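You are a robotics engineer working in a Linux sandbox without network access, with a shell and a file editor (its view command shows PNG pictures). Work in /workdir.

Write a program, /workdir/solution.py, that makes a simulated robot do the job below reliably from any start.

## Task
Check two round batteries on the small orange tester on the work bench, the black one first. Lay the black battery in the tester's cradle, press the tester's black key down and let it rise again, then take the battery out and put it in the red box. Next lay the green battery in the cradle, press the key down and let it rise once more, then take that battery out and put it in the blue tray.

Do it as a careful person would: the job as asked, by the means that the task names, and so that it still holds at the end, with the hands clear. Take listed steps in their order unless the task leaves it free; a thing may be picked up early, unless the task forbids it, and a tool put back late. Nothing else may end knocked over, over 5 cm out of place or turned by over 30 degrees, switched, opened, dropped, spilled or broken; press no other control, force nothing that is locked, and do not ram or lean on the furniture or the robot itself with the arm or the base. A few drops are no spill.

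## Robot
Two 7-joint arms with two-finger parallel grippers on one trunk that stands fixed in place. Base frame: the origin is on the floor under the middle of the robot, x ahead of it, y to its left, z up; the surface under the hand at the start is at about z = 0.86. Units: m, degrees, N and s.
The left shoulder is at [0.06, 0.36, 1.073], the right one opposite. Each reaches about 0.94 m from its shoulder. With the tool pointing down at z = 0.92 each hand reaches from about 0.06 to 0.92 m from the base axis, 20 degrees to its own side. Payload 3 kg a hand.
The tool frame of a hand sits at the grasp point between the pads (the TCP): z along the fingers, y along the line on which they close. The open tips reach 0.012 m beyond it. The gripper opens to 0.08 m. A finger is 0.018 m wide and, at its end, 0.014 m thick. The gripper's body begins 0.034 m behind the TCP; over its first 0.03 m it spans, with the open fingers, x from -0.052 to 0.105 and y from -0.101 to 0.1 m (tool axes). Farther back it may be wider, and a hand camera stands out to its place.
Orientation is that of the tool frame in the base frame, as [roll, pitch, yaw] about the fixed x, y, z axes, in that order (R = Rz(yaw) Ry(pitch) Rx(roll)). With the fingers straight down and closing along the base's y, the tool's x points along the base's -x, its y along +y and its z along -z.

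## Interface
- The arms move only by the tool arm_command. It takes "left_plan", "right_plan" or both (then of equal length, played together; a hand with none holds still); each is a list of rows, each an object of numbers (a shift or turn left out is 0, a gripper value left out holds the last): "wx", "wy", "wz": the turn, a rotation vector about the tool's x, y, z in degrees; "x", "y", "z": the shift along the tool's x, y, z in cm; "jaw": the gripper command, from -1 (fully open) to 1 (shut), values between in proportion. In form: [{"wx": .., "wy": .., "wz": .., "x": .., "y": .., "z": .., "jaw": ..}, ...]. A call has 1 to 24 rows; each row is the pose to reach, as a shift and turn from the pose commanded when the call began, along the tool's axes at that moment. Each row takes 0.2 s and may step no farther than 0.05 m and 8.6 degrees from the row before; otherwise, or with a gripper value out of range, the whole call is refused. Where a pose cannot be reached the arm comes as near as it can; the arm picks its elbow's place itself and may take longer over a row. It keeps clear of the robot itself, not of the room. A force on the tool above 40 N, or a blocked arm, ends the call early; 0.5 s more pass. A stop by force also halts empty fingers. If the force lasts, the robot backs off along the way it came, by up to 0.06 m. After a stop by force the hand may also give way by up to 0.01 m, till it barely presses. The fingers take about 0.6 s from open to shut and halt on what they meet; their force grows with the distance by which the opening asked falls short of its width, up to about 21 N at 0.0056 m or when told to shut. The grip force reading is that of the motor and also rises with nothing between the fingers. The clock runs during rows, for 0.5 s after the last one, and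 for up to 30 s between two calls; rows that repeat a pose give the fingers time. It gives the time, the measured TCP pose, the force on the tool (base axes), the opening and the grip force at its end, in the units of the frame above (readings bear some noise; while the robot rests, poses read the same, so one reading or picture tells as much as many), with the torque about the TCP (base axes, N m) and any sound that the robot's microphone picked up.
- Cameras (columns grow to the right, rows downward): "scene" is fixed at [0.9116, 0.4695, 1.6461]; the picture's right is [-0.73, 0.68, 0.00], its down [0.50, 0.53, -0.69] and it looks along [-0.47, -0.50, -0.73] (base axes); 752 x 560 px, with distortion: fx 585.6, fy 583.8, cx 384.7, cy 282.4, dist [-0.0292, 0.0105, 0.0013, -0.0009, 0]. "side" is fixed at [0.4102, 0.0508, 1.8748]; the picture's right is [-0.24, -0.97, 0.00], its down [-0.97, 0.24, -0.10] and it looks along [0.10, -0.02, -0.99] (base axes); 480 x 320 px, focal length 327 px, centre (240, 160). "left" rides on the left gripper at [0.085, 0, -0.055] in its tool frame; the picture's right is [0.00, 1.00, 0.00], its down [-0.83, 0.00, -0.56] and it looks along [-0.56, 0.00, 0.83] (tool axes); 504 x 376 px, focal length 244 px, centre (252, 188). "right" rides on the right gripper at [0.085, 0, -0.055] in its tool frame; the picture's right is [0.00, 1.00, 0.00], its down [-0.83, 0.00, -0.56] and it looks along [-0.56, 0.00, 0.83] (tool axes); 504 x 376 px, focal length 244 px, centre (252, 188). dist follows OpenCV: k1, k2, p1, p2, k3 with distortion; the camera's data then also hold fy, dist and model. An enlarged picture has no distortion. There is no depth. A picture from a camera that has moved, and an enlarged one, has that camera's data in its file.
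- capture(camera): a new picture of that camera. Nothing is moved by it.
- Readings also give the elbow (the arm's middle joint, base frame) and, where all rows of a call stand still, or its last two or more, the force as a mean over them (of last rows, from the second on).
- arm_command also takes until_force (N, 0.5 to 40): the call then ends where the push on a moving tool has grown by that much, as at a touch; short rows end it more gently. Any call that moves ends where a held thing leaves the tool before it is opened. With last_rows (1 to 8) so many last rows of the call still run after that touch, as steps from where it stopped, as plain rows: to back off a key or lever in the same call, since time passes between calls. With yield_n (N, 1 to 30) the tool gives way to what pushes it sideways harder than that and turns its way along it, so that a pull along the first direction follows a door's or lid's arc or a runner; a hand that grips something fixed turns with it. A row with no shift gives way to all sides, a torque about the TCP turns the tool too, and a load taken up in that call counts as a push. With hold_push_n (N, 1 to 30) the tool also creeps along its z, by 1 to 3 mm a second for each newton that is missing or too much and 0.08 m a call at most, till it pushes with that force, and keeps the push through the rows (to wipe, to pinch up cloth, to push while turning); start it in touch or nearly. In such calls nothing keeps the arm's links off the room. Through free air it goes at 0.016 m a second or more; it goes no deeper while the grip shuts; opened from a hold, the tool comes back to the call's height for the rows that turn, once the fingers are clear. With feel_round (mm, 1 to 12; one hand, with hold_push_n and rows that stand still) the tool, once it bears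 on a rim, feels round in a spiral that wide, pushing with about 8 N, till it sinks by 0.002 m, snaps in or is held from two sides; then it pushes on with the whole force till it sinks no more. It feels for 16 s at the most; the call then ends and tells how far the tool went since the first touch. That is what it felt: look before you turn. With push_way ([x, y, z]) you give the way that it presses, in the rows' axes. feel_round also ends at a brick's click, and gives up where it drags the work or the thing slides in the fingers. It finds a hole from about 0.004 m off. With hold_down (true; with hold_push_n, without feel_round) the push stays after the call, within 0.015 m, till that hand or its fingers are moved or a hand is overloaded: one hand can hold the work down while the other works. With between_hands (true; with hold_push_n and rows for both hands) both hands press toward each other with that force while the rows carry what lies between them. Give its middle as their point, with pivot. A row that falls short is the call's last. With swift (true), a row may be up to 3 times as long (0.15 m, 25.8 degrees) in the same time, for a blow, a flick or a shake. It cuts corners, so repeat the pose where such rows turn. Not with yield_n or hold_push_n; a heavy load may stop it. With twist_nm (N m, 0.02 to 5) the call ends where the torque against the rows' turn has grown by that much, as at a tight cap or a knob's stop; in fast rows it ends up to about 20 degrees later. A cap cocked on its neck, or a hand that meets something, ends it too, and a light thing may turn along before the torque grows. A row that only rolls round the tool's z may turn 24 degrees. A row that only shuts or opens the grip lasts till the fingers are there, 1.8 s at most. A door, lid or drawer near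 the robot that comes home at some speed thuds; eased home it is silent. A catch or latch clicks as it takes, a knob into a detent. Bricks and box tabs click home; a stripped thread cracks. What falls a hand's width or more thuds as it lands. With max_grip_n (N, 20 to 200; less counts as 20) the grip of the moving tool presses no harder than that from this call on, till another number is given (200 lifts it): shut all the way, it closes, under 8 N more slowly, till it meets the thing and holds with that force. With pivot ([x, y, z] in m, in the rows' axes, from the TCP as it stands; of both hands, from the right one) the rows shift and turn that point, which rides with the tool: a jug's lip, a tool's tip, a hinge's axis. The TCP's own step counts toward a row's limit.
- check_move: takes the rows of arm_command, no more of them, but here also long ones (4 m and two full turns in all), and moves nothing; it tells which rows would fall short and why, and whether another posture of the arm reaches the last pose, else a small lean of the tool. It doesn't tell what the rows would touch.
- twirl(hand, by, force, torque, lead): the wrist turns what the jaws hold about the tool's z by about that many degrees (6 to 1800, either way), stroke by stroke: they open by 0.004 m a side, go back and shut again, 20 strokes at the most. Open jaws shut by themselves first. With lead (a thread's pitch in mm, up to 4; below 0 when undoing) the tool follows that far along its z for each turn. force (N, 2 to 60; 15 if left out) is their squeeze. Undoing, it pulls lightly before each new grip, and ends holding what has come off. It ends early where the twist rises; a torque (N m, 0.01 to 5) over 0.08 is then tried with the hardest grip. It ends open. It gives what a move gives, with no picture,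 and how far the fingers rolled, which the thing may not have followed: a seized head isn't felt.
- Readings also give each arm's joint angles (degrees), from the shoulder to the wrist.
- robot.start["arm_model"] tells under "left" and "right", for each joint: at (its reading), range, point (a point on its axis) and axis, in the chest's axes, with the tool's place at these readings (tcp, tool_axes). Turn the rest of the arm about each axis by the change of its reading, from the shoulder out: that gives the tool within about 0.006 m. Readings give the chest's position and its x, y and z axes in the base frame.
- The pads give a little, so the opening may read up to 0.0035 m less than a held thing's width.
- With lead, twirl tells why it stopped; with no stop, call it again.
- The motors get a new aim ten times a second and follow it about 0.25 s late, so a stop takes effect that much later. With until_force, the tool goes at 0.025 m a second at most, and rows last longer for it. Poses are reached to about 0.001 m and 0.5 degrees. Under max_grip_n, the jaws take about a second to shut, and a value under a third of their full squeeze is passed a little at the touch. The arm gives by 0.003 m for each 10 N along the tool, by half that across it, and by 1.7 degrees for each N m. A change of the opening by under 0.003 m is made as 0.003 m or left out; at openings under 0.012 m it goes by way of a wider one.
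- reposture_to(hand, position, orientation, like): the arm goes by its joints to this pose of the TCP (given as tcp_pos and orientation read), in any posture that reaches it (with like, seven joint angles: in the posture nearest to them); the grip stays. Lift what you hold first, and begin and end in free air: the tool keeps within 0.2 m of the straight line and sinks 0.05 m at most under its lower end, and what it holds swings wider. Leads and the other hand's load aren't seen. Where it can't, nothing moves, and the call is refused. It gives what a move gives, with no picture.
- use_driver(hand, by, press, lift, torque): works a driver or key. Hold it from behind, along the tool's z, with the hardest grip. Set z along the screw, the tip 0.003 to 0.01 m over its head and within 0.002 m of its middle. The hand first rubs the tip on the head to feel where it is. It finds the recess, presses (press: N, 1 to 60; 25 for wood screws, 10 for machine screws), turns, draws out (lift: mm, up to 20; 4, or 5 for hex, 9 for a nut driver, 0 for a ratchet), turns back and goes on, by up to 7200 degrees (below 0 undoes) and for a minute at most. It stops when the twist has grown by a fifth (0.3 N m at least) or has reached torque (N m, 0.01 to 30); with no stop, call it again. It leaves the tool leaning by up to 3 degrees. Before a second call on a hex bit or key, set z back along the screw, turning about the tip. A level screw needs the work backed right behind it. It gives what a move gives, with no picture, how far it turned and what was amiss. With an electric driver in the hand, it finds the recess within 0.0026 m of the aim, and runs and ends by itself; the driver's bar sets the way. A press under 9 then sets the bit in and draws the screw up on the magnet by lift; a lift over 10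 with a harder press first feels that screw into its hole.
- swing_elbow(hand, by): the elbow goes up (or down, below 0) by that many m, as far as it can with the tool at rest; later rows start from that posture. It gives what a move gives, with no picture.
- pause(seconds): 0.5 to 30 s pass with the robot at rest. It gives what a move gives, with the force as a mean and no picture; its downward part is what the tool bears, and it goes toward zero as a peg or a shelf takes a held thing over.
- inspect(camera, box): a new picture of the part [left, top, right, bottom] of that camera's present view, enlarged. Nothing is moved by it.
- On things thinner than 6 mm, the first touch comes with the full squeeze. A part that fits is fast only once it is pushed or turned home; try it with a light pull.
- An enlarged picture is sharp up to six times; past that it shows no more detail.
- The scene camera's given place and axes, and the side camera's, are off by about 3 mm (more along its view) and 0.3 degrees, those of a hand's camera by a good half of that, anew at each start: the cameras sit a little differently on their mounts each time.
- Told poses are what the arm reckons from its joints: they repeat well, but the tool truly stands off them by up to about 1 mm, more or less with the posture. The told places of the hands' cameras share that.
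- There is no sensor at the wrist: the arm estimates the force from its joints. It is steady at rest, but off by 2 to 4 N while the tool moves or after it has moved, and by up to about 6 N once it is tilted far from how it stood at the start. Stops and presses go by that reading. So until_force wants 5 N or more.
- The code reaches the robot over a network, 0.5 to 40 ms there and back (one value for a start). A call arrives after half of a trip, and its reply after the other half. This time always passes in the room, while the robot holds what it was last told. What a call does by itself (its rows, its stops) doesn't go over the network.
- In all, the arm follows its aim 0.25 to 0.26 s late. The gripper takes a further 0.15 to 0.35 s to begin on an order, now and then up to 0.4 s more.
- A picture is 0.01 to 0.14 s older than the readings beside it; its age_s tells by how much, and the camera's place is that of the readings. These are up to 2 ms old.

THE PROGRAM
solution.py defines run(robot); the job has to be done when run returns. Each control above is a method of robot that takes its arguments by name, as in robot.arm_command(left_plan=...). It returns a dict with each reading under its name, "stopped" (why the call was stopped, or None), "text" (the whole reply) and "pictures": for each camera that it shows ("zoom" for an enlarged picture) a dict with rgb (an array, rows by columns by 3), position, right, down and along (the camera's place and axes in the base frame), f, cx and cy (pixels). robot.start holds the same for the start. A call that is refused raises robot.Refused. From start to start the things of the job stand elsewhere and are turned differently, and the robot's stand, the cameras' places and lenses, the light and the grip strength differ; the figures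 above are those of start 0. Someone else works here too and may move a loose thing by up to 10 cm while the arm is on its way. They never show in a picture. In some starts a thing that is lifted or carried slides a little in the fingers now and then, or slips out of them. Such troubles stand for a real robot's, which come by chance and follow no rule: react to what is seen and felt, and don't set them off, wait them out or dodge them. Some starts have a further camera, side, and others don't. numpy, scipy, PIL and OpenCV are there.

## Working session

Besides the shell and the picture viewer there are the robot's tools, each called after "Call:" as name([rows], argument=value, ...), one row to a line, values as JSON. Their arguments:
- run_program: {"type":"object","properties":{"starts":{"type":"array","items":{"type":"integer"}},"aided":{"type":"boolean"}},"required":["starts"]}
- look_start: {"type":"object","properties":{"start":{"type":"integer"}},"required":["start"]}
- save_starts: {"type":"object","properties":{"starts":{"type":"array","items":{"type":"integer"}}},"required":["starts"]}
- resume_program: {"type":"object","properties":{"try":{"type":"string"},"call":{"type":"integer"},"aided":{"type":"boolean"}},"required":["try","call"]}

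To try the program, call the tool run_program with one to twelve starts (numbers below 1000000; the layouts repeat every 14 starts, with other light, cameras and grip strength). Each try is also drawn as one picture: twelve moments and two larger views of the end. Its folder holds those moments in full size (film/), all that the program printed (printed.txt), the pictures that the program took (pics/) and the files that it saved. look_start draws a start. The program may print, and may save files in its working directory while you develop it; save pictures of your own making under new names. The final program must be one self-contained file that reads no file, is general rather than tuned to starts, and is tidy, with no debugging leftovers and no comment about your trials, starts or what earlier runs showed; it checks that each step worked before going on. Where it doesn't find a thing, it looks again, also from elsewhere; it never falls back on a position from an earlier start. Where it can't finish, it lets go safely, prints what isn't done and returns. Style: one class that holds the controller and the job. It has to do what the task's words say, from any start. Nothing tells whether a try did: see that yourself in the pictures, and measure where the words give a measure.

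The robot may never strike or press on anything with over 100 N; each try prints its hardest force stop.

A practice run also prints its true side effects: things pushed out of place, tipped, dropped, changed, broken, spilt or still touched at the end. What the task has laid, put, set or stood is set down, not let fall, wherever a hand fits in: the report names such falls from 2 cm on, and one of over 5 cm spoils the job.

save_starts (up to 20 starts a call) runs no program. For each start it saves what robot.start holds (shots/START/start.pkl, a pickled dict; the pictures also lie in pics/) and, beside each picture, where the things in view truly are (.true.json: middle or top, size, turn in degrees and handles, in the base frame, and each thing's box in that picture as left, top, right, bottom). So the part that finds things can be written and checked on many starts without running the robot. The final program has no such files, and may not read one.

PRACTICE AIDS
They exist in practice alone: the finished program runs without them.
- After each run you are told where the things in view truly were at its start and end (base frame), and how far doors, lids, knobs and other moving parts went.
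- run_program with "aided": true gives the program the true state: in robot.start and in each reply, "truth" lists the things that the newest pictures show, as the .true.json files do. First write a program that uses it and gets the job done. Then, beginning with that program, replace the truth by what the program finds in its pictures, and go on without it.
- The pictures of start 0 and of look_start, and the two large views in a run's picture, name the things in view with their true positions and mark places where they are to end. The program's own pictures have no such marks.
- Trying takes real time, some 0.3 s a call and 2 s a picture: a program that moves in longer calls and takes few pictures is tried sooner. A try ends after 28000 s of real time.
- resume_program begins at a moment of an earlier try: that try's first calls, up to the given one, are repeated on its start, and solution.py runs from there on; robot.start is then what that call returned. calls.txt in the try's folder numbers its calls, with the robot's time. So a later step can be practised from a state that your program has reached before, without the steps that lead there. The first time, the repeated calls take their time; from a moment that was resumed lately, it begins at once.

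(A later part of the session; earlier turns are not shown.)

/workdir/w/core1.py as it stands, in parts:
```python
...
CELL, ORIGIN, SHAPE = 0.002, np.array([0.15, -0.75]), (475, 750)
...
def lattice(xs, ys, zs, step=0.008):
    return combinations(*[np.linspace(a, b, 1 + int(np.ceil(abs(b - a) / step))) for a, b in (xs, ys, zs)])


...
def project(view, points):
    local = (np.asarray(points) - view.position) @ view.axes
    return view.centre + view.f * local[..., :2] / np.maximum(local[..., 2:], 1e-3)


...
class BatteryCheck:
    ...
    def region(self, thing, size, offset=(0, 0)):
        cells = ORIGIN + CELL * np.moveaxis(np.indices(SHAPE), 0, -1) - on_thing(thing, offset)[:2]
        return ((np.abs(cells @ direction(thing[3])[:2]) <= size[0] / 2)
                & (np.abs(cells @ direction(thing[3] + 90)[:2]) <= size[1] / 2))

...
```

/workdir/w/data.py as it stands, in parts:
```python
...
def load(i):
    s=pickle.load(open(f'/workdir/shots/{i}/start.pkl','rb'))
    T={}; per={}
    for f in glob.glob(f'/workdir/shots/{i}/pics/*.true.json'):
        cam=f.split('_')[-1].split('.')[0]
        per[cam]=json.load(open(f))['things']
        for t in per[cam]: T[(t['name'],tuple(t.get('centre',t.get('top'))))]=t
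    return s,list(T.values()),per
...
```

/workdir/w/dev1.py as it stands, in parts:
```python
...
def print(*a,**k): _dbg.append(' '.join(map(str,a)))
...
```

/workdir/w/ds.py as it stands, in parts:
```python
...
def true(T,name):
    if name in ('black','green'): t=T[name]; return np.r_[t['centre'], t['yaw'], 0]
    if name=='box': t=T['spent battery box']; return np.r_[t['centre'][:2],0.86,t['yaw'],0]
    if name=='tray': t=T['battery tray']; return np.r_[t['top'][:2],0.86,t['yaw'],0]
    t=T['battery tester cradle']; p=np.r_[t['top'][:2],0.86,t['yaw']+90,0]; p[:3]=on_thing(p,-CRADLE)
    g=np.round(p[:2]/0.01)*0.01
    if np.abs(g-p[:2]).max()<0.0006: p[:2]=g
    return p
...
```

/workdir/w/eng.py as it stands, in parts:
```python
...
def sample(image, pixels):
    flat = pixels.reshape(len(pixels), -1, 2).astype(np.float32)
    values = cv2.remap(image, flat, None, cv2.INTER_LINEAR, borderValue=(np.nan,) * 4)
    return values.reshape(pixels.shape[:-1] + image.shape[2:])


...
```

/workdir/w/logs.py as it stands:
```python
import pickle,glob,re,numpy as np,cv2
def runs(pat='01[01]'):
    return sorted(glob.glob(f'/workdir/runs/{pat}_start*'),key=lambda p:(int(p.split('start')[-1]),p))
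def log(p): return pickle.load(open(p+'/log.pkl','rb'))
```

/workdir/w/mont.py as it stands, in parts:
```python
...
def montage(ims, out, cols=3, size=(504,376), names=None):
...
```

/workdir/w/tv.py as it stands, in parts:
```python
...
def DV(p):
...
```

Call:
run_program(starts=[29,34,36,40], aided=true)

```text
start 29: the program ran to its end; ended at 58 s after 33 calls; force stops 0; side effects: none; picture: runs/014_start29/film.png
truly, at the start (base frame, m): battery middle [0.847, -0.015, 0.867], turned -134.0 degrees; battery tester cradle top [0.765, 0.008, 0.882], turned -98.0 degrees; battery test button middle [0.765, -0.032, 0.888], slid to -0.0 (shut 0.0, open 0.003); spent battery box middle [0.518, -0.227, 0.882], turned 147.0 degrees; rechargeable battery middle [0.456, 0.025, 0.867], turned -162.0 degrees; battery tray top [0.67, 0.15, 0.863], turned -90.0 degrees; uv steriliser start button middle [0.797, 0.275, 0.934], slid to -0.0 (shut 0.0, open 0.003); rechargeable battery middle [0.67, 0.195, 0.87], turned -174.0 degrees; rechargeable battery middle [0.67, 0.15, 0.87], turned -177.0 degrees; baby soother middle [0.71, 0.285, 0.878], turned 110.0 degrees; battery tray middle [0.67, 0.15, 0.868], turned -90.0 degrees; soap scrap middle [0.66, -0.34, 0.868], turned 98.0 degrees; soap scrap middle [0.66, -0.39, 0.868], turned 90.0 degrees; toothbrush middle [0.63, 0.352, 0.867], turned 94.0 degrees; soap scrap dish middle [0.66, -0.39, 0.867], turned -87.0 degrees; uv steriliser lid middle [0.87, 0.35, 0.939], turned to -0.0 degrees (shut 0.0, open 105.0)
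truly, at the end (base frame, m): battery middle [0.847, -0.015, 0.867], turned -134.0 degrees; battery tester cradle top [0.765, 0.008, 0.882], turned -98.0 degrees; battery test button middle [0.765, -0.032, 0.888], slid to -0.0 (shut 0.0, open 0.003); spent battery box middle [0.518, -0.227, 0.882], turned 147.0 degrees; rechargeable battery middle [0.456, 0.025, 0.867], turned -162.0 degrees; battery tray top [0.67, 0.15, 0.863], turned -90.0 degrees; reading glasses middle [0.65, 0.55, 0.868], turned 98.0 degrees; nine-volt battery middle [0.65, 0.71, 0.868], turned -100.0 degrees; torch switch middle [0.691, -0.711, 0.904], slid to -0.0 (shut 0.0, open 0.012); soap scrap middle [0.66, -0.44, 0.868], turned 82.0 degrees; torch crank middle [0.69, -0.776, 0.917], turned to 0.0 degrees (shut 0.0, open 360.0)
truly, parts that move: battery test button slides from 0 (shut) to 3 (open) mm: -0 at the start, -0 to -0 on the way, -0 at the end; uv steriliser start button slides from 0 (shut) to 3 (open) mm: -0 at the start, -0 to -0 on the way, -0 at the end; uv steriliser lid turns from 0 (shut) to 105 (open) degrees: -0 at the start, -0 to -0 on the way, -0 at the end; print button slides from 0 (shut) to 3 (open) mm: -0 at the start, -0 to -0 on the way, -0 at the end; label word dial turns from -60 (shut) to 60 (open) degrees: -0 at the start, -0 to -0 on the way, -0 at the end; press ram slides from 0 (shut) to 80 (open) mm: -0 at the start, -0 to -0 on the way, -0 at the end; torch crank turns from 0 (shut) to 360 (open) degrees: 0 at the start, 0 to 0 on the way, 0 at the end; bench inner left top drawer slides from 0 (shut) to 347 (open) mm: 0 at the start, 0 to 0 on the way, 0 at the end

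start 34: the program ran to its end; ended at 58 s after 33 calls; force stops 0; side effects: none; picture: runs/014_start34/film.png
truly, at the start (base frame, m): battery middle [0.482, -0.05, 0.867], turned -129.0 degrees; battery tester cradle top [0.815, 0.058, 0.882], turned -98.0 degrees; battery test button middle [0.815, 0.018, 0.888], slid to -0.0 (shut 0.0, open 0.003); spent battery box middle [0.677, 0.001, 0.882], turned -90.0 degrees; rechargeable battery middle [0.431, 0.065, 0.867], turned -23.0 degrees; battery tray top [0.72, 0.2, 0.863], turned -90.0 degrees; soap scrap middle [0.71, -0.29, 0.868], turned 98.0 degrees; soap scrap middle [0.71, -0.34, 0.868], turned 90.0 degrees; soap scrap dish middle [0.71, -0.34, 0.867], turned -87.0 degrees; rechargeable battery middle [0.72, 0.245, 0.87], turned -174.0 degrees; rechargeable battery middle [0.72, 0.2, 0.87], turned -177.0 degrees; soap scrap middle [0.71, -0.39, 0.868], turned 82.0 degrees; toothbrush middle [0.68, 0.402, 0.867], turned 94.0 degrees; battery tray middle [0.72, 0.2, 0.868], turned -90.0 degrees; baby soother middle [0.76, 0.335, 0.878], turned 110.0 degrees; print button middle [0.85, -0.168, 0.919], slid to -0.0 (shut 0.0, open 0.003)
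truly, at the end (base frame, m): battery middle [0.482, -0.05, 0.867], turned -129.0 degrees; battery tester cradle top [0.815, 0.058, 0.882], turned -98.0 degrees; battery test button middle [0.815, 0.018, 0.888], slid to -0.0 (shut 0.0, open 0.003); spent battery box middle [0.677, 0.001, 0.882], turned -90.0 degrees; rechargeable battery middle [0.431, 0.065, 0.867], turned -23.0 degrees; battery tray top [0.72, 0.2, 0.863], turned -90.0 degrees; reading glasses middle [0.7, 0.6, 0.868], turned 98.0 degrees
truly, parts that move: battery test button slides from 0 (shut) to 3 (open) mm: -0 at the start, -0 to -0 on the way, -0 at the end; print button slides from 0 (shut) to 3 (open) mm: -0 at the start, -0 to -0 on the way, -0 at the end; label word dial turns from -60 (shut) to 60 (open) degrees: -0 at the start, -0 to -0 on the way, -0 at the end; uv steriliser start button slides from 0 (shut) to 3 (open) mm: -0 at the start, -0 to -0 on the way, -0 at the end; uv steriliser lid turns from 0 (shut) to 105 (open) degrees: -0 at the start, -0 to -0 on the way, -0 at the end; label printer lid turns from 0 (shut) to 105 (open) degrees: -0 at the start, -0 to -0 on the way, -0 at the end; bench inner right top drawer slides from 0 (shut) to 347 (open) mm: 0 at the start, 0 to 0 on the way, 0 at the end; press ram slides from 0 (shut) to 80 (open) mm: -0 at the start, -0 to -0 on the way, -0 at the end

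start 36: the program ran to its end; ended at 56 s after 33 calls; force stops 0; side effects: none; picture: runs/014_start36/film.png
truly, at the start (base frame, m): battery middle [0.46, -0.18, 0.867], turned 118.0 degrees; battery tester cradle top [0.715, 0.008, 0.882], turned -98.0 degrees; battery test button middle [0.715, -0.032, 0.888], slid to -0.0 (shut 0.0, open 0.003); spent battery box middle [0.632, -0.185, 0.882], turned 66.0 degrees; rechargeable battery middle [0.321, 0.046, 0.867], turned 112.0 degrees; battery tray top [0.62, 0.15, 0.863], turned -90.0 degrees; uv steriliser start button middle [0.747, 0.275, 0.934], slid to -0.0 (shut 0.0, open 0.003); soap scrap middle [0.61, -0.34, 0.868], turned 98.0 degrees; soap scrap middle [0.61, -0.39, 0.868], turned 90.0 degrees; soap scrap dish middle [0.61, -0.39, 0.867], turned -87.0 degrees; rechargeable battery middle [0.62, 0.195, 0.87], turned -174.0 degrees; rechargeable battery middle [0.62, 0.15, 0.87], turned -177.0 degrees; soap scrap middle [0.61, -0.44, 0.868], turned 82.0 degrees; battery tray middle [0.62, 0.15, 0.868], turned -90.0 degrees; baby soother middle [0.66, 0.285, 0.878], turned 110.0 degrees; tape cassette middle [0.72, -0.335, 0.87], turned -90.0 degrees
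truly, at the end (base frame, m): battery middle [0.46, -0.18, 0.867], turned 118.0 degrees; battery tester cradle top [0.715, 0.008, 0.882], turned -98.0 degrees; battery test button middle [0.715, -0.032, 0.888], slid to -0.0 (shut 0.0, open 0.003); spent battery box middle [0.632, -0.185, 0.882], turned 66.0 degrees; rechargeable battery middle [0.321, 0.046, 0.867], turned 112.0 degrees; battery tray top [0.62, 0.15, 0.863], turned -90.0 degrees; reading glasses middle [0.6, 0.55, 0.868], turned 98.0 degrees; torch switch middle [0.641, -0.711, 0.904], slid to -0.0 (shut 0.0, open 0.012); soap scrap middle [0.61, -0.44, 0.868], turned 82.0 degrees; torch crank middle [0.64, -0.776, 0.917], turned to 0.0 degrees (shut 0.0, open 360.0); toothbrush middle [0.58, 0.352, 0.867], turned 94.0 degrees; soap scrap middle [0.61, -0.39, 0.868], turned 90.0 degrees; wind-up torch middle [0.658, -0.743, 0.883], turned -75.0 degrees; soap scrap dish middle [0.61, -0.39, 0.867], turned -87.0 degrees; bench far right top drawer middle [0.475, -0.62, 0.706], slid to 0.0 (shut 0.0, open 0.347)
truly, parts that move: battery test button slides from 0 (shut) to 3 (open) mm: -0 at the start, -0 to -0 on the way, -0 at the end; uv steriliser start button slides from 0 (shut) to 3 (open) mm: -0 at the start, -0 to -0 on the way, -0 at the end; print button slides from 0 (shut) to 3 (open) mm: -0 at the start, -0 to -0 on the way, -0 at the end; press ram slides from 0 (shut) to 80 (open) mm: -0 at the start, -0 to -0 on the way, -0 at the end; label word dial turns from -60 (shut) to 60 (open) degrees: -0 at the start, -0 to -0 on the way, -0 at the end; soap press lever turns from 0 (shut) to 85 (open) degrees: -0 at the start, -0 to -0 on the way, -0 at the end; uv steriliser lid turns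 from 0 (shut) to 105 (open) degrees: -0 at the start, -0 to -0 on the way, -0 at the end; ultrasonic cleaner start button slides from 0 (shut) to 3 (open) mm: -0 at the start, -0 to -0 on the way, -0 at the end

start 40: the program ran to its end; ended at 56 s after 33 calls; force stops 0; side effects: none; picture: runs/014_start40/film.png
truly, at the start (base frame, m): battery middle [0.718, -0.257, 0.867], turned -80.0 degrees; battery tester cradle top [0.765, -0.042, 0.882], turned -98.0 degrees; battery test button middle [0.765, -0.082, 0.888], slid to -0.0 (shut 0.0, open 0.003); spent battery box middle [0.591, -0.276, 0.882], turned 8.0 degrees; rechargeable battery middle [0.479, -0.146, 0.867], turned 164.0 degrees; battery tray top [0.67, 0.1, 0.863], turned -90.0 degrees; rechargeable battery middle [0.67, 0.145, 0.87], turned -174.0 degrees; rechargeable battery middle [0.67, 0.1, 0.87], turned -177.0 degrees; battery tray middle [0.67, 0.1, 0.868], turned -90.0 degrees; uv steriliser start button middle [0.797, 0.225, 0.934], slid to -0.0 (shut 0.0, open 0.003); baby soother middle [0.71, 0.235, 0.878], turned 110.0 degrees; toothbrush middle [0.63, 0.302, 0.867], turned 94.0 degrees; battery tester middle [0.75, -0.06, 0.875], turned -98.0 degrees; battery charger middle [0.85, 0.085, 0.876], turned -90.0 degrees; soap scrap middle [0.66, -0.39, 0.868], turned 98.0 degrees; uv steriliser lid middle [0.87, 0.3, 0.939], turned to -0.0 degrees (shut 0.0, open 105.0)
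truly, at the end (base frame, m): battery middle [0.718, -0.257, 0.867], turned -80.0 degrees; battery tester cradle top [0.765, -0.042, 0.882], turned -98.0 degrees; battery test button middle [0.765, -0.082, 0.888], slid to -0.0 (shut 0.0, open 0.003); spent battery box middle [0.591, -0.276, 0.882], turned 8.0 degrees; rechargeable battery middle [0.479, -0.146, 0.867], turned 164.0 degrees; battery tray top [0.67, 0.1, 0.863], turned -90.0 degrees; nine-volt battery middle [0.65, 0.66, 0.868], turned -100.0 degrees; reading glasses middle [0.65, 0.5, 0.868], turned 98.0 degrees; soap scrap middle [0.66, -0.49, 0.868], turned 82.0 degrees; soap scrap middle [0.66, -0.44, 0.868], turned 90.0 degrees; soap scrap dish middle [0.66, -0.44, 0.867], turned -87.0 degrees; smoke detector test button middle [0.659, 0.809, 0.896], slid to -0.0 (shut 0.0, open 0.003)
truly, parts that move: battery test button slides from 0 (shut) to 3 (open) mm: -0 at the start, -0 to -0 on the way, -0 at the end; uv steriliser start button slides from 0 (shut) to 3 (open) mm: -0 at the start, -0 to -0 on the way, -0 at the end; uv steriliser lid turns from 0 (shut) to 105 (open) degrees: -0 at the start, -0 to -0 on the way, -0 at the end; print button slides from 0 (shut) to 3 (open) mm: -0 at the start, -0 to -0 on the way, -0 at the end; label word dial turns from -60 (shut) to 60 (open) degrees: -0 at the start, -0 to -0 on the way, -0 at the end; smoke detector test button slides from 0 (shut) to 3 (open) mm: -0 at the start, -0 to -0 on the way, -0 at the end; bench inner left top drawer slides from 0 (shut) to 347 (open) mm: 0 at the start, 0 to 0 on the way, 0 at the end; ultrasonic cleaner start button slides from 0 (shut) to 3 (open) mm: -0 at the start, -0 to -0 on the way, -0 at the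 end
```

```bash
cd /workdir/w; cat ../runs/014_start29/dbg.txt | cut -c1-150 | head -30; cat > o.py <<'E'
from logs import *; from mont import montage
L=log('/workdir/runs/014_start29')
montage([l['pic']['rgb'][:,:,::-1].copy() for l in L],'a.png',cols=5,size=(400,298),names=[l['key'] for l in L])
print({k:v for k,v in L[0]['pic'].items() if k!='rgb'})
E
python o.py
```

```text
left [  0.4    0.22   1.12   0.   -15.     0.  ] (np.float64(0.4270342367306774), np.float64(-68.87836597126433))
[-0.0042, 0.3461, 1.3929] [4.3, -25.4, 13.4, 134.4, 9.7, 85.1, 13.9] 9.9
left [  0.6    0.32   1.1    0.   -15.     0.  ] (np.float64(0.5677462724818281), np.float64(-49.44457776800749))
[0.18, 0.356, 1.3769] [-2.6, 7.0, 6.9, 103.0, 0.1, 84.9, 4.5] 12.3
left [ 0.78  0.32  1.07  0.   -5.    0.  ] (np.float64(0.6847366068936758), np.float64(-48.19079073201786))
[0.319, 0.3543, 1.2721] [-0.6, 37.8, 5.8, 62.8, -3.2, 84.5, 4.8] 14.4
left [  0.79   0.28   1.07 -80.    -5.     0.  ] (np.float64(0.6832699439539245), np.float64(28.78497667526176))
[0.32, 0.349, 1.2699] [-2.6, 38.8, 16.1, 63.1, -15.0, 81.4, -67.2] 18.0
left [   0.78    0.16    1.07 -160.     -5.      0.  ] (np.float64(0.6742928994933961), np.float64(99.36081315974491))
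[0.317, 0.332, 1.272] [-3.0, 39.3, 29.8, 66.9, -22.3, 74.9, -134.3] 21.6
left [  0.72   0.     1.07 -90.    -8.     0.  ] (np.float64(0.7094062617948136), np.float64(16.59641606684164))
[0.3189, 0.2282, 1.222] [22.0, 48.8, 18.3, 45.9, -20.2, 91.5, -55.0] 25.0
left [  0.55   0.04   1.09 -40.   -12.     0.  ] (np.float64(0.5917052757819748), np.float64(-37.95200685381678))
[0.1951, 0.289, 1.3621] [18.6, 13.6, 16.8, 96.6, -5.1, 82.3, -3.5] 27.8
right [  0.4   -0.22   1.12  -0.   -15.     0.  ] (np.float64(0.4270342367306774), np.float64(68.87836597126432))
[-0.0048, -0.3451, 1.3933] [3.9, -25.4, 13.7, 134.4, 9.8, 85.1, 13.6] 35.6
right [  0.6   -0.32   1.1   -0.   -15.     0.  ] (np.float64(0.5677462724818281), np.float64(49.44457776800749))
[0.1811, -0.3561, 1.3761] [-2.9, 7.2, 7.1, 102.9, 0.1, 84.9, 4.4] 38.0
right [ 0.78 -0.32  1.07 -0.   -5.    0.  ] (np.float64(0.6847366068936758), np.float64(48.19079073201786))
[0.319, -0.3539, 1.2709] [-0.7, 38.0, 6.0, 62.4, -3.4, 84.7, 4.7] 40.2
right [ 0.79 -0.28  1.07 80.   -5.    0.  ] (np.float64(0.6832699439539245), np.float64(-28.78497667526176))
[0.3211, -0.3491, 1.2691] [-2.8, 38.9, 16.4, 62.8, -14.9, 81.6, -67.0] 43.8
right [  0.78  -0.16   1.07 160.    -5.     0.  ] (np.float64(0.6742928994933961), np.float64(-99.36081315974494))
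[0.318, -0.333, 1.2721] [-3.1, 39.5, 30.0, 66.6, -22.4, 75.1, -134.5] 47.4
right [ 0.72 -0.    1.07 90.   -8.    0.  ] (np.float64(0.7094062617948136), np.float64(-16.59641606684164))
[0.3191, -0.2281, 1.222] [21.9, 48.9, 18.4, 45.6, -20.3, 91.6, -54.9] 50.8
right [  0.55  -0.04   1.09  40.   -12.     0.  ] (np.float64(0.5917052757819748), np.float64(37.95200685381678))
[0.1972, -0.2889, 1.361] [18.3, 13.9, 17.0, 96.2, -4.9, 82.8, -3.5] 53.5
{'position': array([ 0.9818, -0.6132,  1.4786]), 'right': array([0.8511, 0.5251, 0.    ]), 'down': array([ 0.2953, -0.4787, -0.8268]), 'along': array([-0.4341,  0.7037, -0.5624]), 'f': 736.7, 'cx': 384.7, 'cy': 282.4, 'fy': 734.4, 'dist': array([-0.0292,  0.0105,  0.0013, -0.0009,  0.    ]), 'model': 'radial', 'age_s': 0.035}
```

View /workdir/w/a.png

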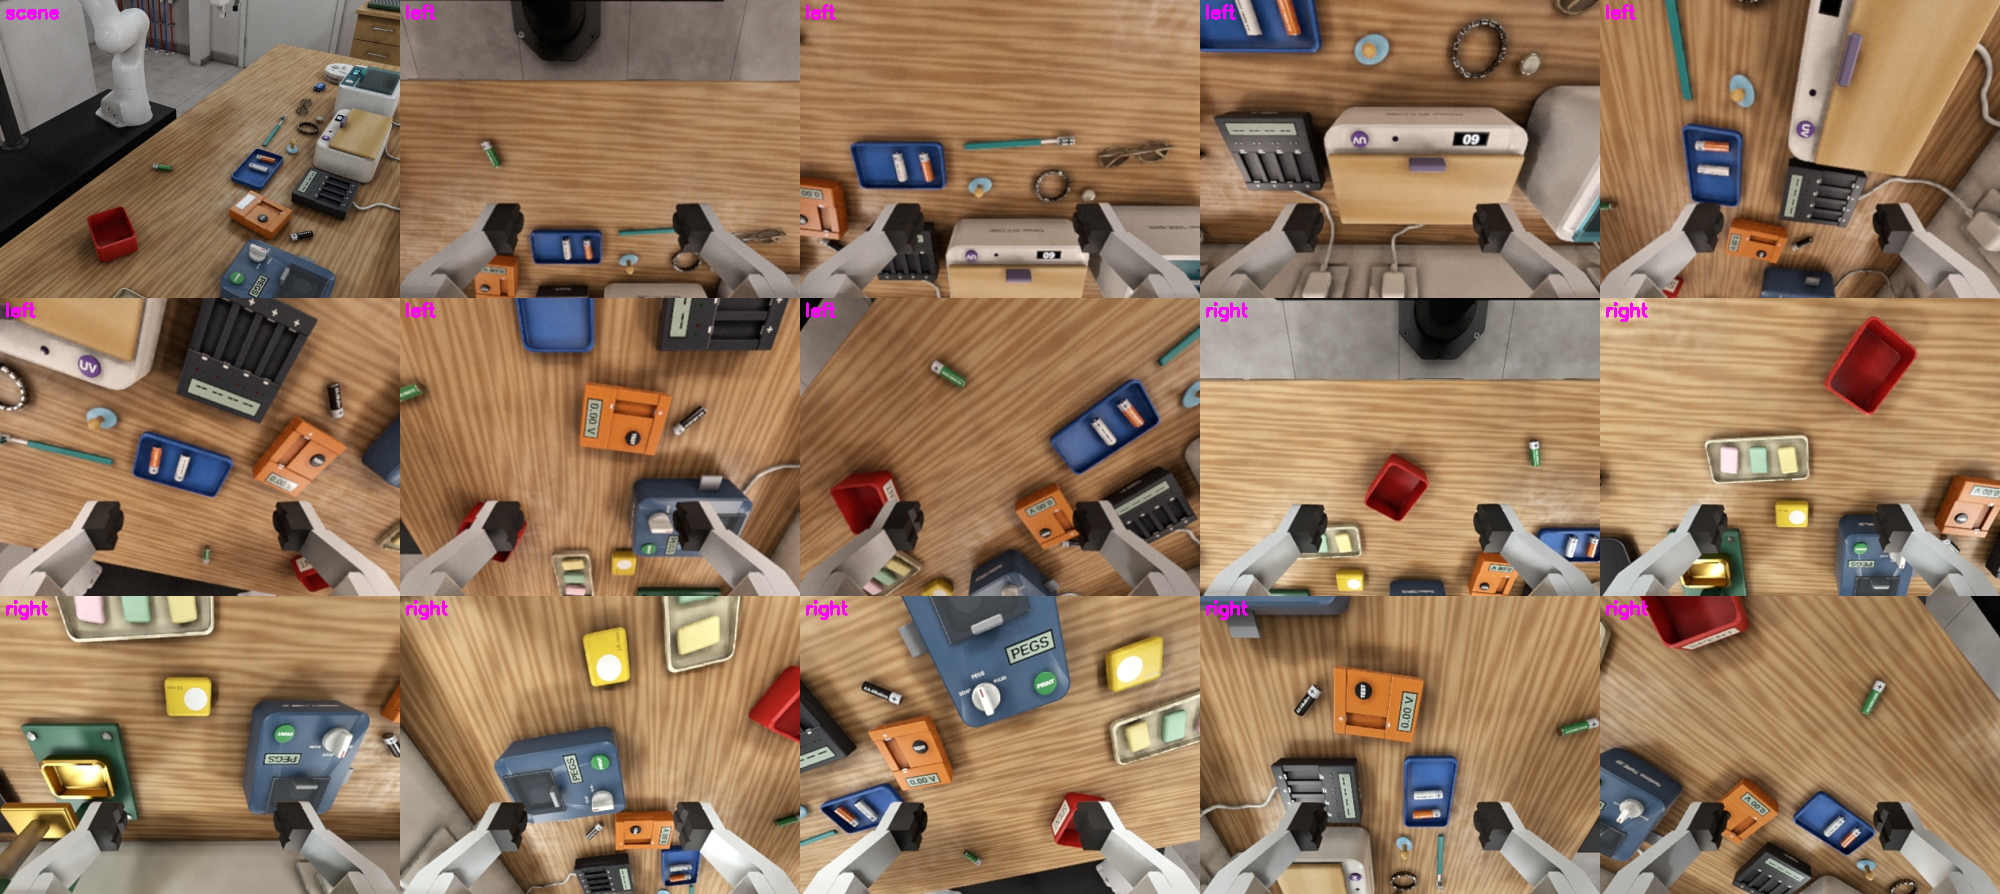

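```bash
cd /workdir/w; cat > o.py <<'E'
import json,glob
seen={}
for f in sorted(glob.glob('/workdir/shots/*/pics/*.true.json'))+glob.glob('/workdir/shots/*/*.true.json'):
    s=int(f.split('/')[3])
    if s%14: continue
    d=json.load(open(f)); d=d if isinstance(d,list) else d.get('things',d)
    for t in d:
        if 'foot_top_z' in t or 'press' in t['name']: seen[t['name']]=(t.get('centre'),t.get('size'),t.get('yaw'),t.get('foot_top_z'))
for k,v in seen.items():
    if 'press' in k or (v[3] and v[3][1]>0.92): print(k,v)
E
python o.py
cat > hm.py <<'E'
from tv import *
def wood(v):
    r,g,b=np.moveaxis(np.log(cv2.GaussianBlur(v.rgb,(0,0),1.0)+8),-1,0)
    m=(np.abs(r-g-0.30)<0.13)&(np.abs(g-b-0.45)<0.22)
    return cv2.morphologyEx(m.astype(np.uint8),cv2.MORPH_OPEN,np.ones((3,3),np.uint8))
def warp(v,img,z,origin=ORIGIN,shape=SHAPE,cell=CELL):
    K=np.array([[v.f,0,v.centre[0]],[0,v.f,v.centre[1]],[0,0,1]])
    H=K@v.axes.T@np.array([[0,cell,0],[cell,0,0],np.r_[origin,z]-v.position]).T
    return cv2.warpPerspective(img[:int(v.tips)],H,shape[::-1],flags=cv2.INTER_LINEAR|cv2.WARP_INVERSE_MAP)
def hull(S):
    solid=np.ones(SHAPE,bool); W=[wood(v) for v in S]
    I=[np.dstack([np.log(cv2.GaussianBlur(v.rgb,(0,0),1.0)+20),np.ones(v.rgb.shape[:2],np.float32)]) for v in S]
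    zs=np.arange(0.003,0.1,0.005); C=[]; P=np.moveaxis(np.indices(SHAPE),0,-1)*CELL+ORIGIN
    wt=[((v.position[2]-0.86)**2/(np.sum((P-v.position[:2])**2,-1)+(v.position[2]-0.86)**2)).astype(np.float32)**2*((np.dstack([P,np.full(SHAPE,0.95)])-v.position)@v.axes[:,2]>0) for v in S]
    V=np.zeros(SHAPE,np.float32)
    for z in zs:
        for v,w,k in zip(S,W,wt): solid&=warp(v,w,0.86+z)*k==0
        V[solid]=z+0.004
        n=1e-6; s1=0; s2=0; n2=0
        for v,im,k in zip(S,I,wt):
            a=warp(v,im,0.86+z); w=(a[...,3]>0.999)*k; n=n+w; n2=n2+w*w; s1=s1+a[...,:3]*w[...,None]; s2=s2+np.einsum('ijk,ijk->ij',a[...,:3],a[...,:3])*w
        sd=np.sqrt((np.maximum(s2-np.einsum('ijk,ijk->ij',s1,s1)/n,0)+0.001)/np.maximum(n-n2/n,1e-4))
        if z==zs[0]: foot=solid.astype(np.float32)
        c=cv2.GaussianBlur(np.where(solid,np.minimum(sd,0.6),0.6).astype(np.float32)*foot,(0,0),6)/(cv2.GaussianBlur(foot,(0,0),6)+1e-6)
        C.append(np.where(solid,c,np.inf))
    C=np.array(C); ok=(C<1.15*C.min(0)+0.01)
    return V,(ok*(zs[:,None,None]+0.004)).max(0).astype(np.float32)
def truth_map(T):
    H=np.zeros(SHAPE,np.float32)
    for k,t in T.items():
        if 'foot_top_z' in t:
            r=BatteryCheck.region(None,np.r_[t['centre'],t['yaw']],t['size']); H[r]=np.maximum(H[r],t['foot_top_z'][1]-0.86)
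    return H
col=lambda H:cv2.applyColorMap(np.clip(H[::-1,::-1][30:,100:-100]*2500,0,255).astype(np.uint8),cv2.COLORMAP_TURBO)
if __name__=='__main__':
    ims=[]
    for p in runs('014'):
      D=DV(p); S=[v for v in D if v.tag=='survey0']; t=time.time(); V,H=hull(S); print(time.time()-t)
      ims+=[col(V),col(H),col(truth_map(S[-1].truth))]
    montage([i[:400] for i in ims],'a.png',cols=3,size=(550,400))
E
python hm.py
```

```text
5.521050453186035
4.7003748416900635
4.741549491882324
5.285963296890259
```

View /workdir/w/a.png

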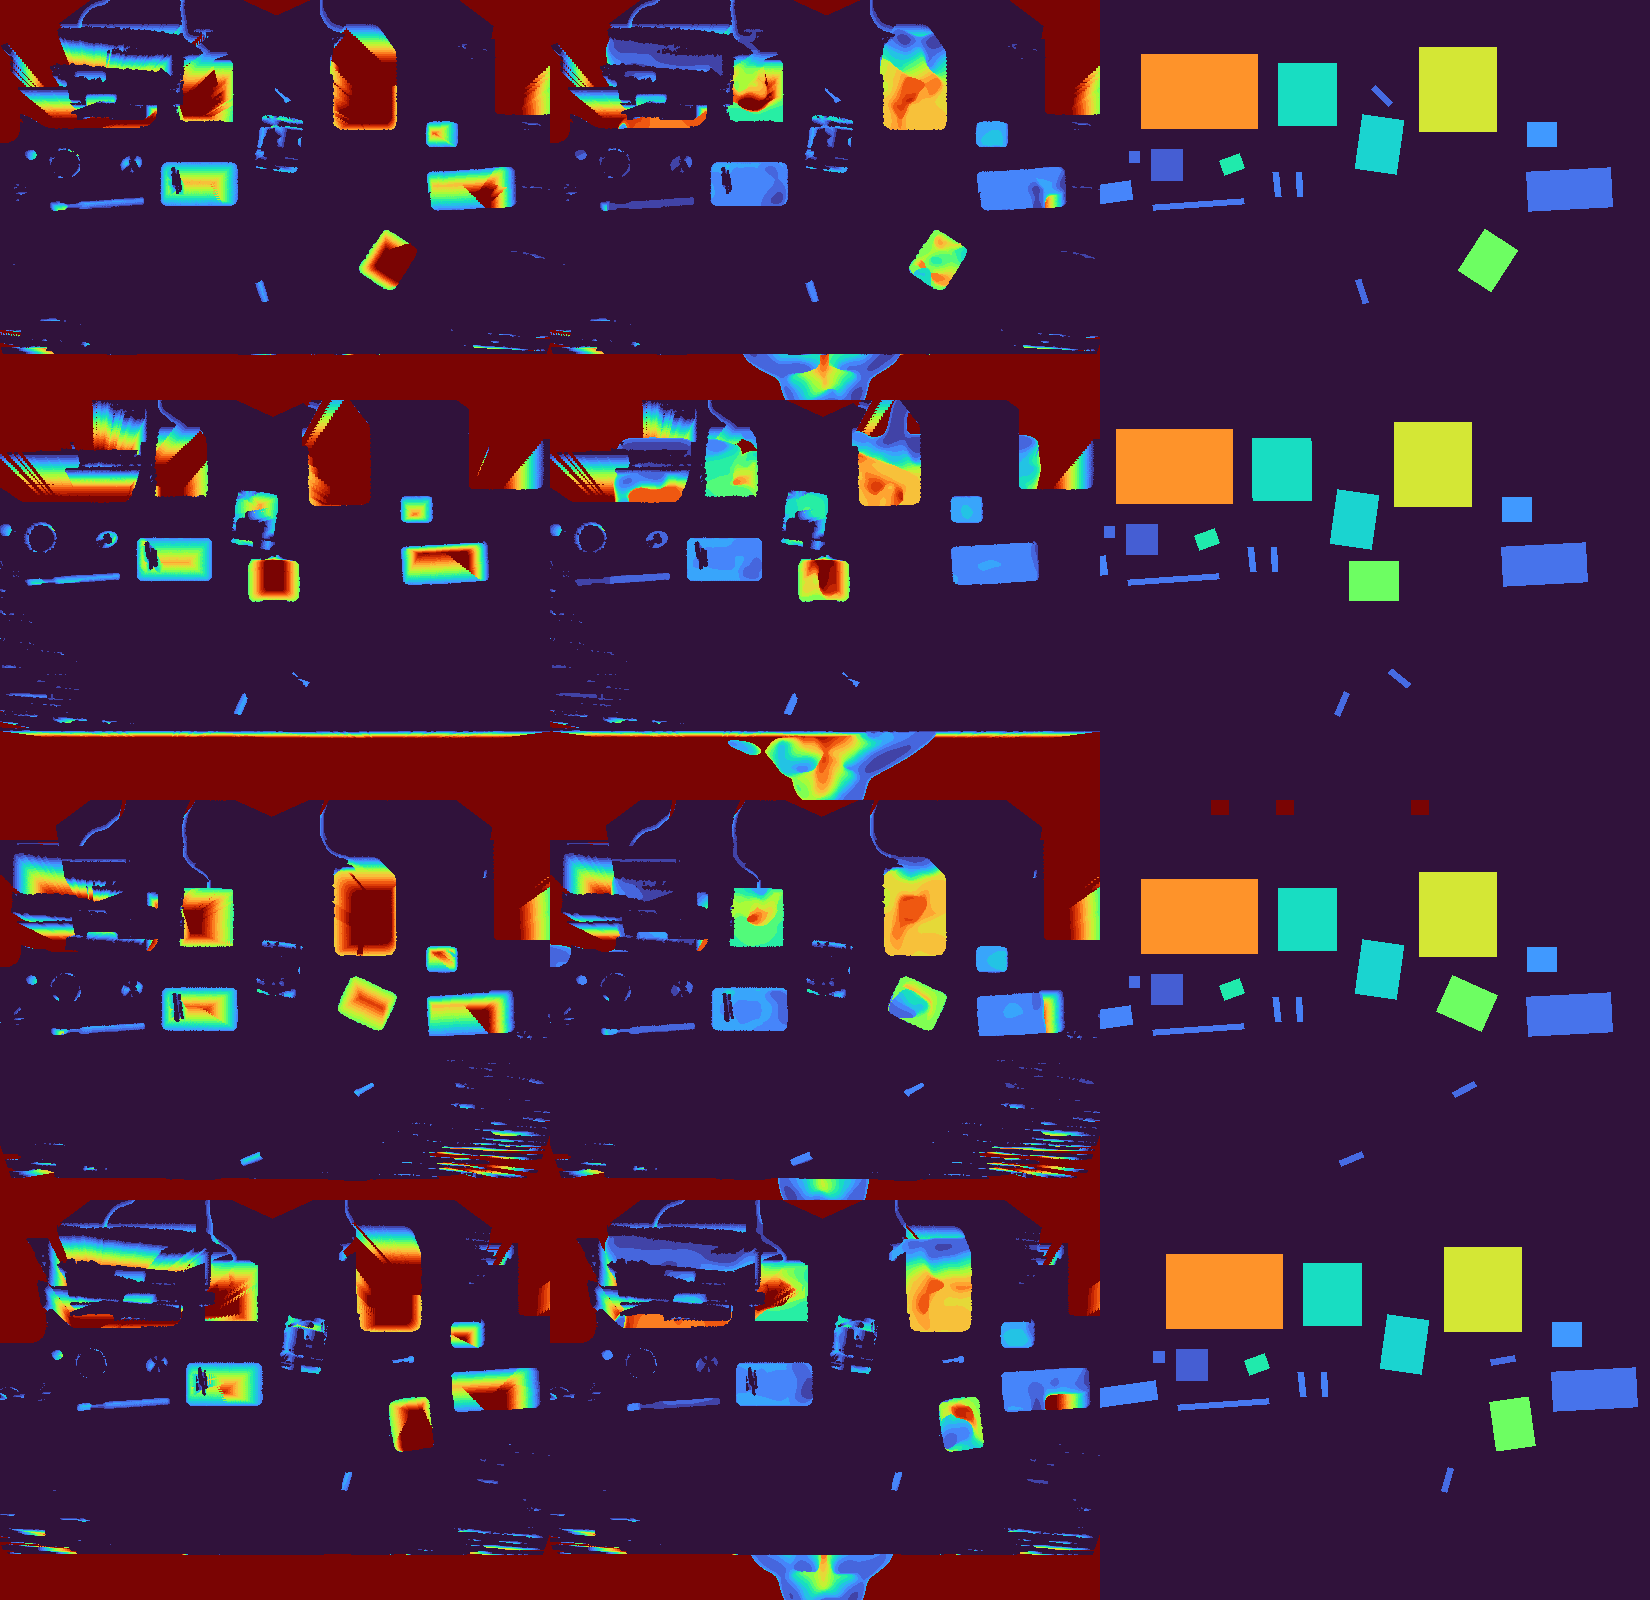

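```bash
cd /workdir/w; cat > o.py <<'E'
from hm import *
from PIL import Image, ImageDraw
R={'lid':[], 'wood':[]}
for p in runs('014')+runs()[:14:2]:
    D=DV(p); S=[v for v in D if v.tag=='survey0']; T=S[-1].truth; TM=cv2.dilate(truth_map(T),np.ones((41,41),np.uint8))
    c=np.array(T['uv steriliser box']['centre'])
    lid=lattice((c[0]-0.02,c[0]+0.06),(c[1]-0.09,c[1]+0.09),(0.942,0.942),0.004)
    wd=lattice((0.34,0.6),(-0.45,0.45),(0.86,0.86),0.005); ij=np.rint((wd[:,:2]-ORIGIN)/CELL).astype(int); wd=wd[TM[ij[:,0],ij[:,1]]==0]
    for v in S:
        L=np.log(cv2.GaussianBlur(v.rgb,(0,0),3.0)+8); g=np.log(cv2.GaussianBlur(v.rgb[...,1],(0,0),1.2)+8)
        tex=np.sqrt(cv2.GaussianBlur((g-cv2.GaussianBlur(g,(0,0),3))**2,(0,0),4))
        F=np.dstack([L[...,0]-L[...,1],L[...,1]-L[...,2],L[...,1],tex])
        for k,P in (('lid',lid),('wood',wd)):
            u=project(v,P); a=sample(F[:int(v.tips)],u[None])[0]; a=a[np.isfinite(a[:,0])]
            R[k].append(a)
for k in R:
    a=np.vstack(R[k]); print(k,len(a)); print(np.percentile(a,[0.1,1,10,50,90,99,99.9],axis=0).round(3))
ims=[]
for (i,j,ri,rj) in ((0,1,(0,.5),(0,.8)),(0,2,(0,.5),(4,5.6)),(0,3,(0,.5),(0,.08))):
    im=np.zeros((300,300,3),np.uint8)
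    for ch,k in ((2,'lid'),(1,'wood')):
        a=np.vstack(R[k]); h=np.histogram2d(a[:,j],a[:,i],300,[rj,ri])[0]; im[...,ch]=np.clip(np.log1p(h)*60,0,255)[::-1]
    ims.append(im)
montage(ims,'a.png',cols=3,size=(500,500))
E
python o.py; grep -l press ../shots/0/pics/*true* ../shots/0/*true* 2>/dev/null; grep -rho '"name": "[a-z ]*press[^}]*}' ../shots/{0,6,14,20,28,34}/ --include=*.json | cut -c1-260 | sort | uniq | head
```

```text
lid 9268
[[8.000e-02 5.000e-03 4.922e+00 2.000e-03]
 [9.900e-02 1.450e-01 5.036e+00 2.000e-03]
 [1.320e-01 2.690e-01 5.142e+00 3.000e-03]
 [1.540e-01 3.530e-01 5.238e+00 4.000e-03]
 [1.860e-01 4.420e-01 5.324e+00 1.200e-02]
 [2.090e-01 4.940e-01 5.448e+00 6.600e-02]
 [2.340e-01 5.130e-01 5.469e+00 1.060e-01]]
wood 230265
[[-0.17  -0.252  4.331  0.007]
 [ 0.058  0.131  4.727  0.015]
 [ 0.201  0.339  4.891  0.024]
 [ 0.232  0.39   5.021  0.036]
 [ 0.266  0.431  5.132  0.047]
 [ 0.294  0.464  5.223  0.068]
 [ 0.314  0.485  5.297  0.151]]
```

View /workdir/w/a.png

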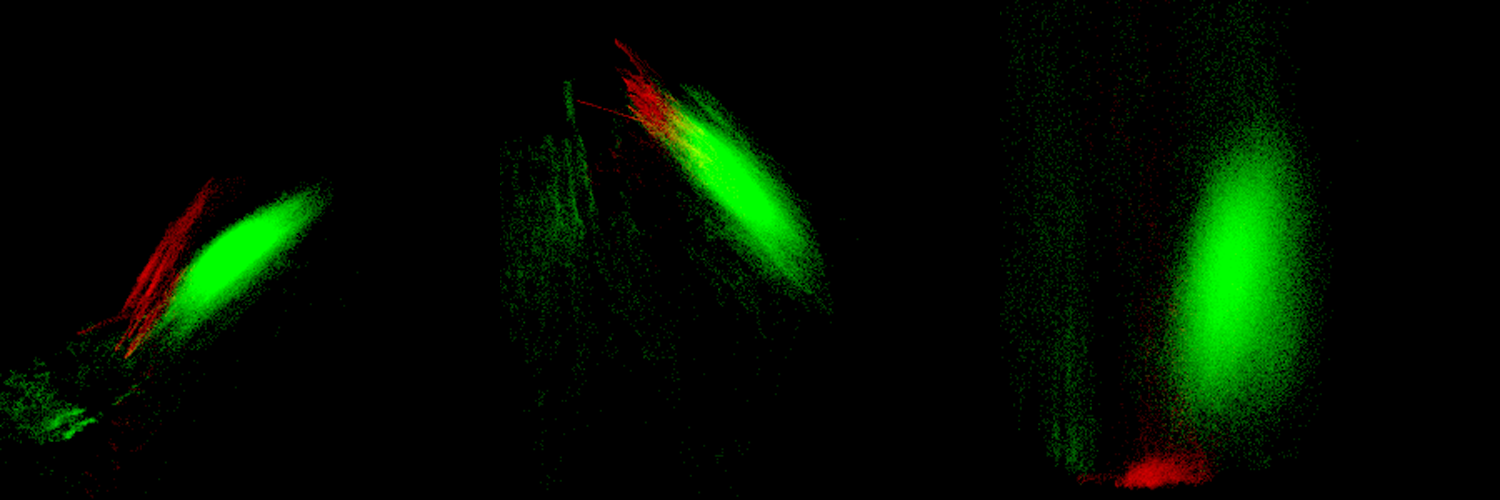

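```bash
cd /workdir/w; cat > hm.py <<'E'
from tv import *
def wood(v):
    r,g,b=np.moveaxis(np.log(cv2.GaussianBlur(v.rgb,(0,0),1.5)+8),-1,0)
    return ((r-g>0.035+0.4*(g-b))&(r-g<0.40)&(np.abs(g-b-0.42)<0.2)).astype(np.float32)
def warp(v,img,z,origin=ORIGIN,shape=SHAPE,cell=CELL):
    K=np.array([[v.f,0,v.centre[0]],[0,v.f,v.centre[1]],[0,0,1]])
    H=K@v.axes.T@np.array([[0,cell,0],[cell,0,0],np.r_[origin,z]-v.position]).T
    return cv2.warpPerspective(img[:int(v.tips)],H,shape[::-1],flags=cv2.INTER_LINEAR|cv2.WARP_INVERSE_MAP)
def hull(S,sig=10,tol=1.05):
    solid=np.ones(SHAPE,bool); W=[wood(v) for v in S]
    I=[np.dstack([np.log(cv2.GaussianBlur(v.rgb,(0,0),1.0)+20),np.ones(v.rgb.shape[:2],np.float32)]) for v in S]
    zs=np.arange(0.003,0.1,0.005); C=[]; P=np.moveaxis(np.indices(SHAPE),0,-1)*CELL+ORIGIN
    wt=[((v.position[2]-0.86)**2/(np.sum((P-v.position[:2])**2,-1)+(v.position[2]-0.86)**2)).astype(np.float32)**2*((np.dstack([P,np.full(SHAPE,0.95)])-v.position)@v.axes[:,2]>0) for v in S]
    V=np.zeros(SHAPE,np.float32)
    for z in zs:
        n=1e-6; s1=0; s2=0; n2=0; free=0
        for v,im,k,m in zip(S,I,wt,W):
            a=warp(v,im,0.86+z); w=(a[...,3]>0.999)*k; n=n+w; n2=n2+w*w; s1=s1+a[...,:3]*w[...,None]; s2=s2+np.einsum('ijk,ijk->ij',a[...,:3],a[...,:3])*w
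            free=free+w*warp(v,m,0.86+z)
        solid&=free<0.3*n
        V[solid]=z+0.004
        sd=np.sqrt((np.maximum(s2-np.einsum('ijk,ijk->ij',s1,s1)/n,0)+0.001)/np.maximum(n-n2/n,1e-4))
        if z==zs[0]: foot=solid.astype(np.float32)
        c=cv2.GaussianBlur(np.where(solid,np.minimum(sd,0.6),0.6).astype(np.float32)*foot,(0,0),sig)/(cv2.GaussianBlur(foot,(0,0),sig)+1e-6)
        C.append(c)
    C=np.array(C); ok=(C<=tol*C.min(0))
    return V,np.minimum(V,(ok*(zs[:,None,None]+0.004)).max(0)).astype(np.float32)
def truth_map(T):
    H=np.zeros(SHAPE,np.float32)
    for k,t in T.items():
        if 'foot_top_z' in t:
            r=BatteryCheck.region(None,np.r_[t['centre'],t['yaw']],t['size']); H[r]=np.maximum(H[r],t['foot_top_z'][1]-0.86)
    return H
col=lambda H:cv2.applyColorMap(np.clip(H[::-1,::-1][30:,100:-100]*2500,0,255).astype(np.uint8),cv2.COLORMAP_TURBO)
if __name__=='__main__':
    ims=[]
    for p in runs('014'):
      D=DV(p); S=[v for v in D if v.tag=='survey0']; t=time.time(); V,H=hull(S); print(time.time()-t)
      ims+=[col(V),col(H),col(truth_map(S[-1].truth))]
    montage([i[:400] for i in ims],'a.png',cols=3,size=(550,400))
E
python hm.py
```

```text
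5.873676538467407
7.9253926277160645
5.0900163650512695
5.528842926025391
```

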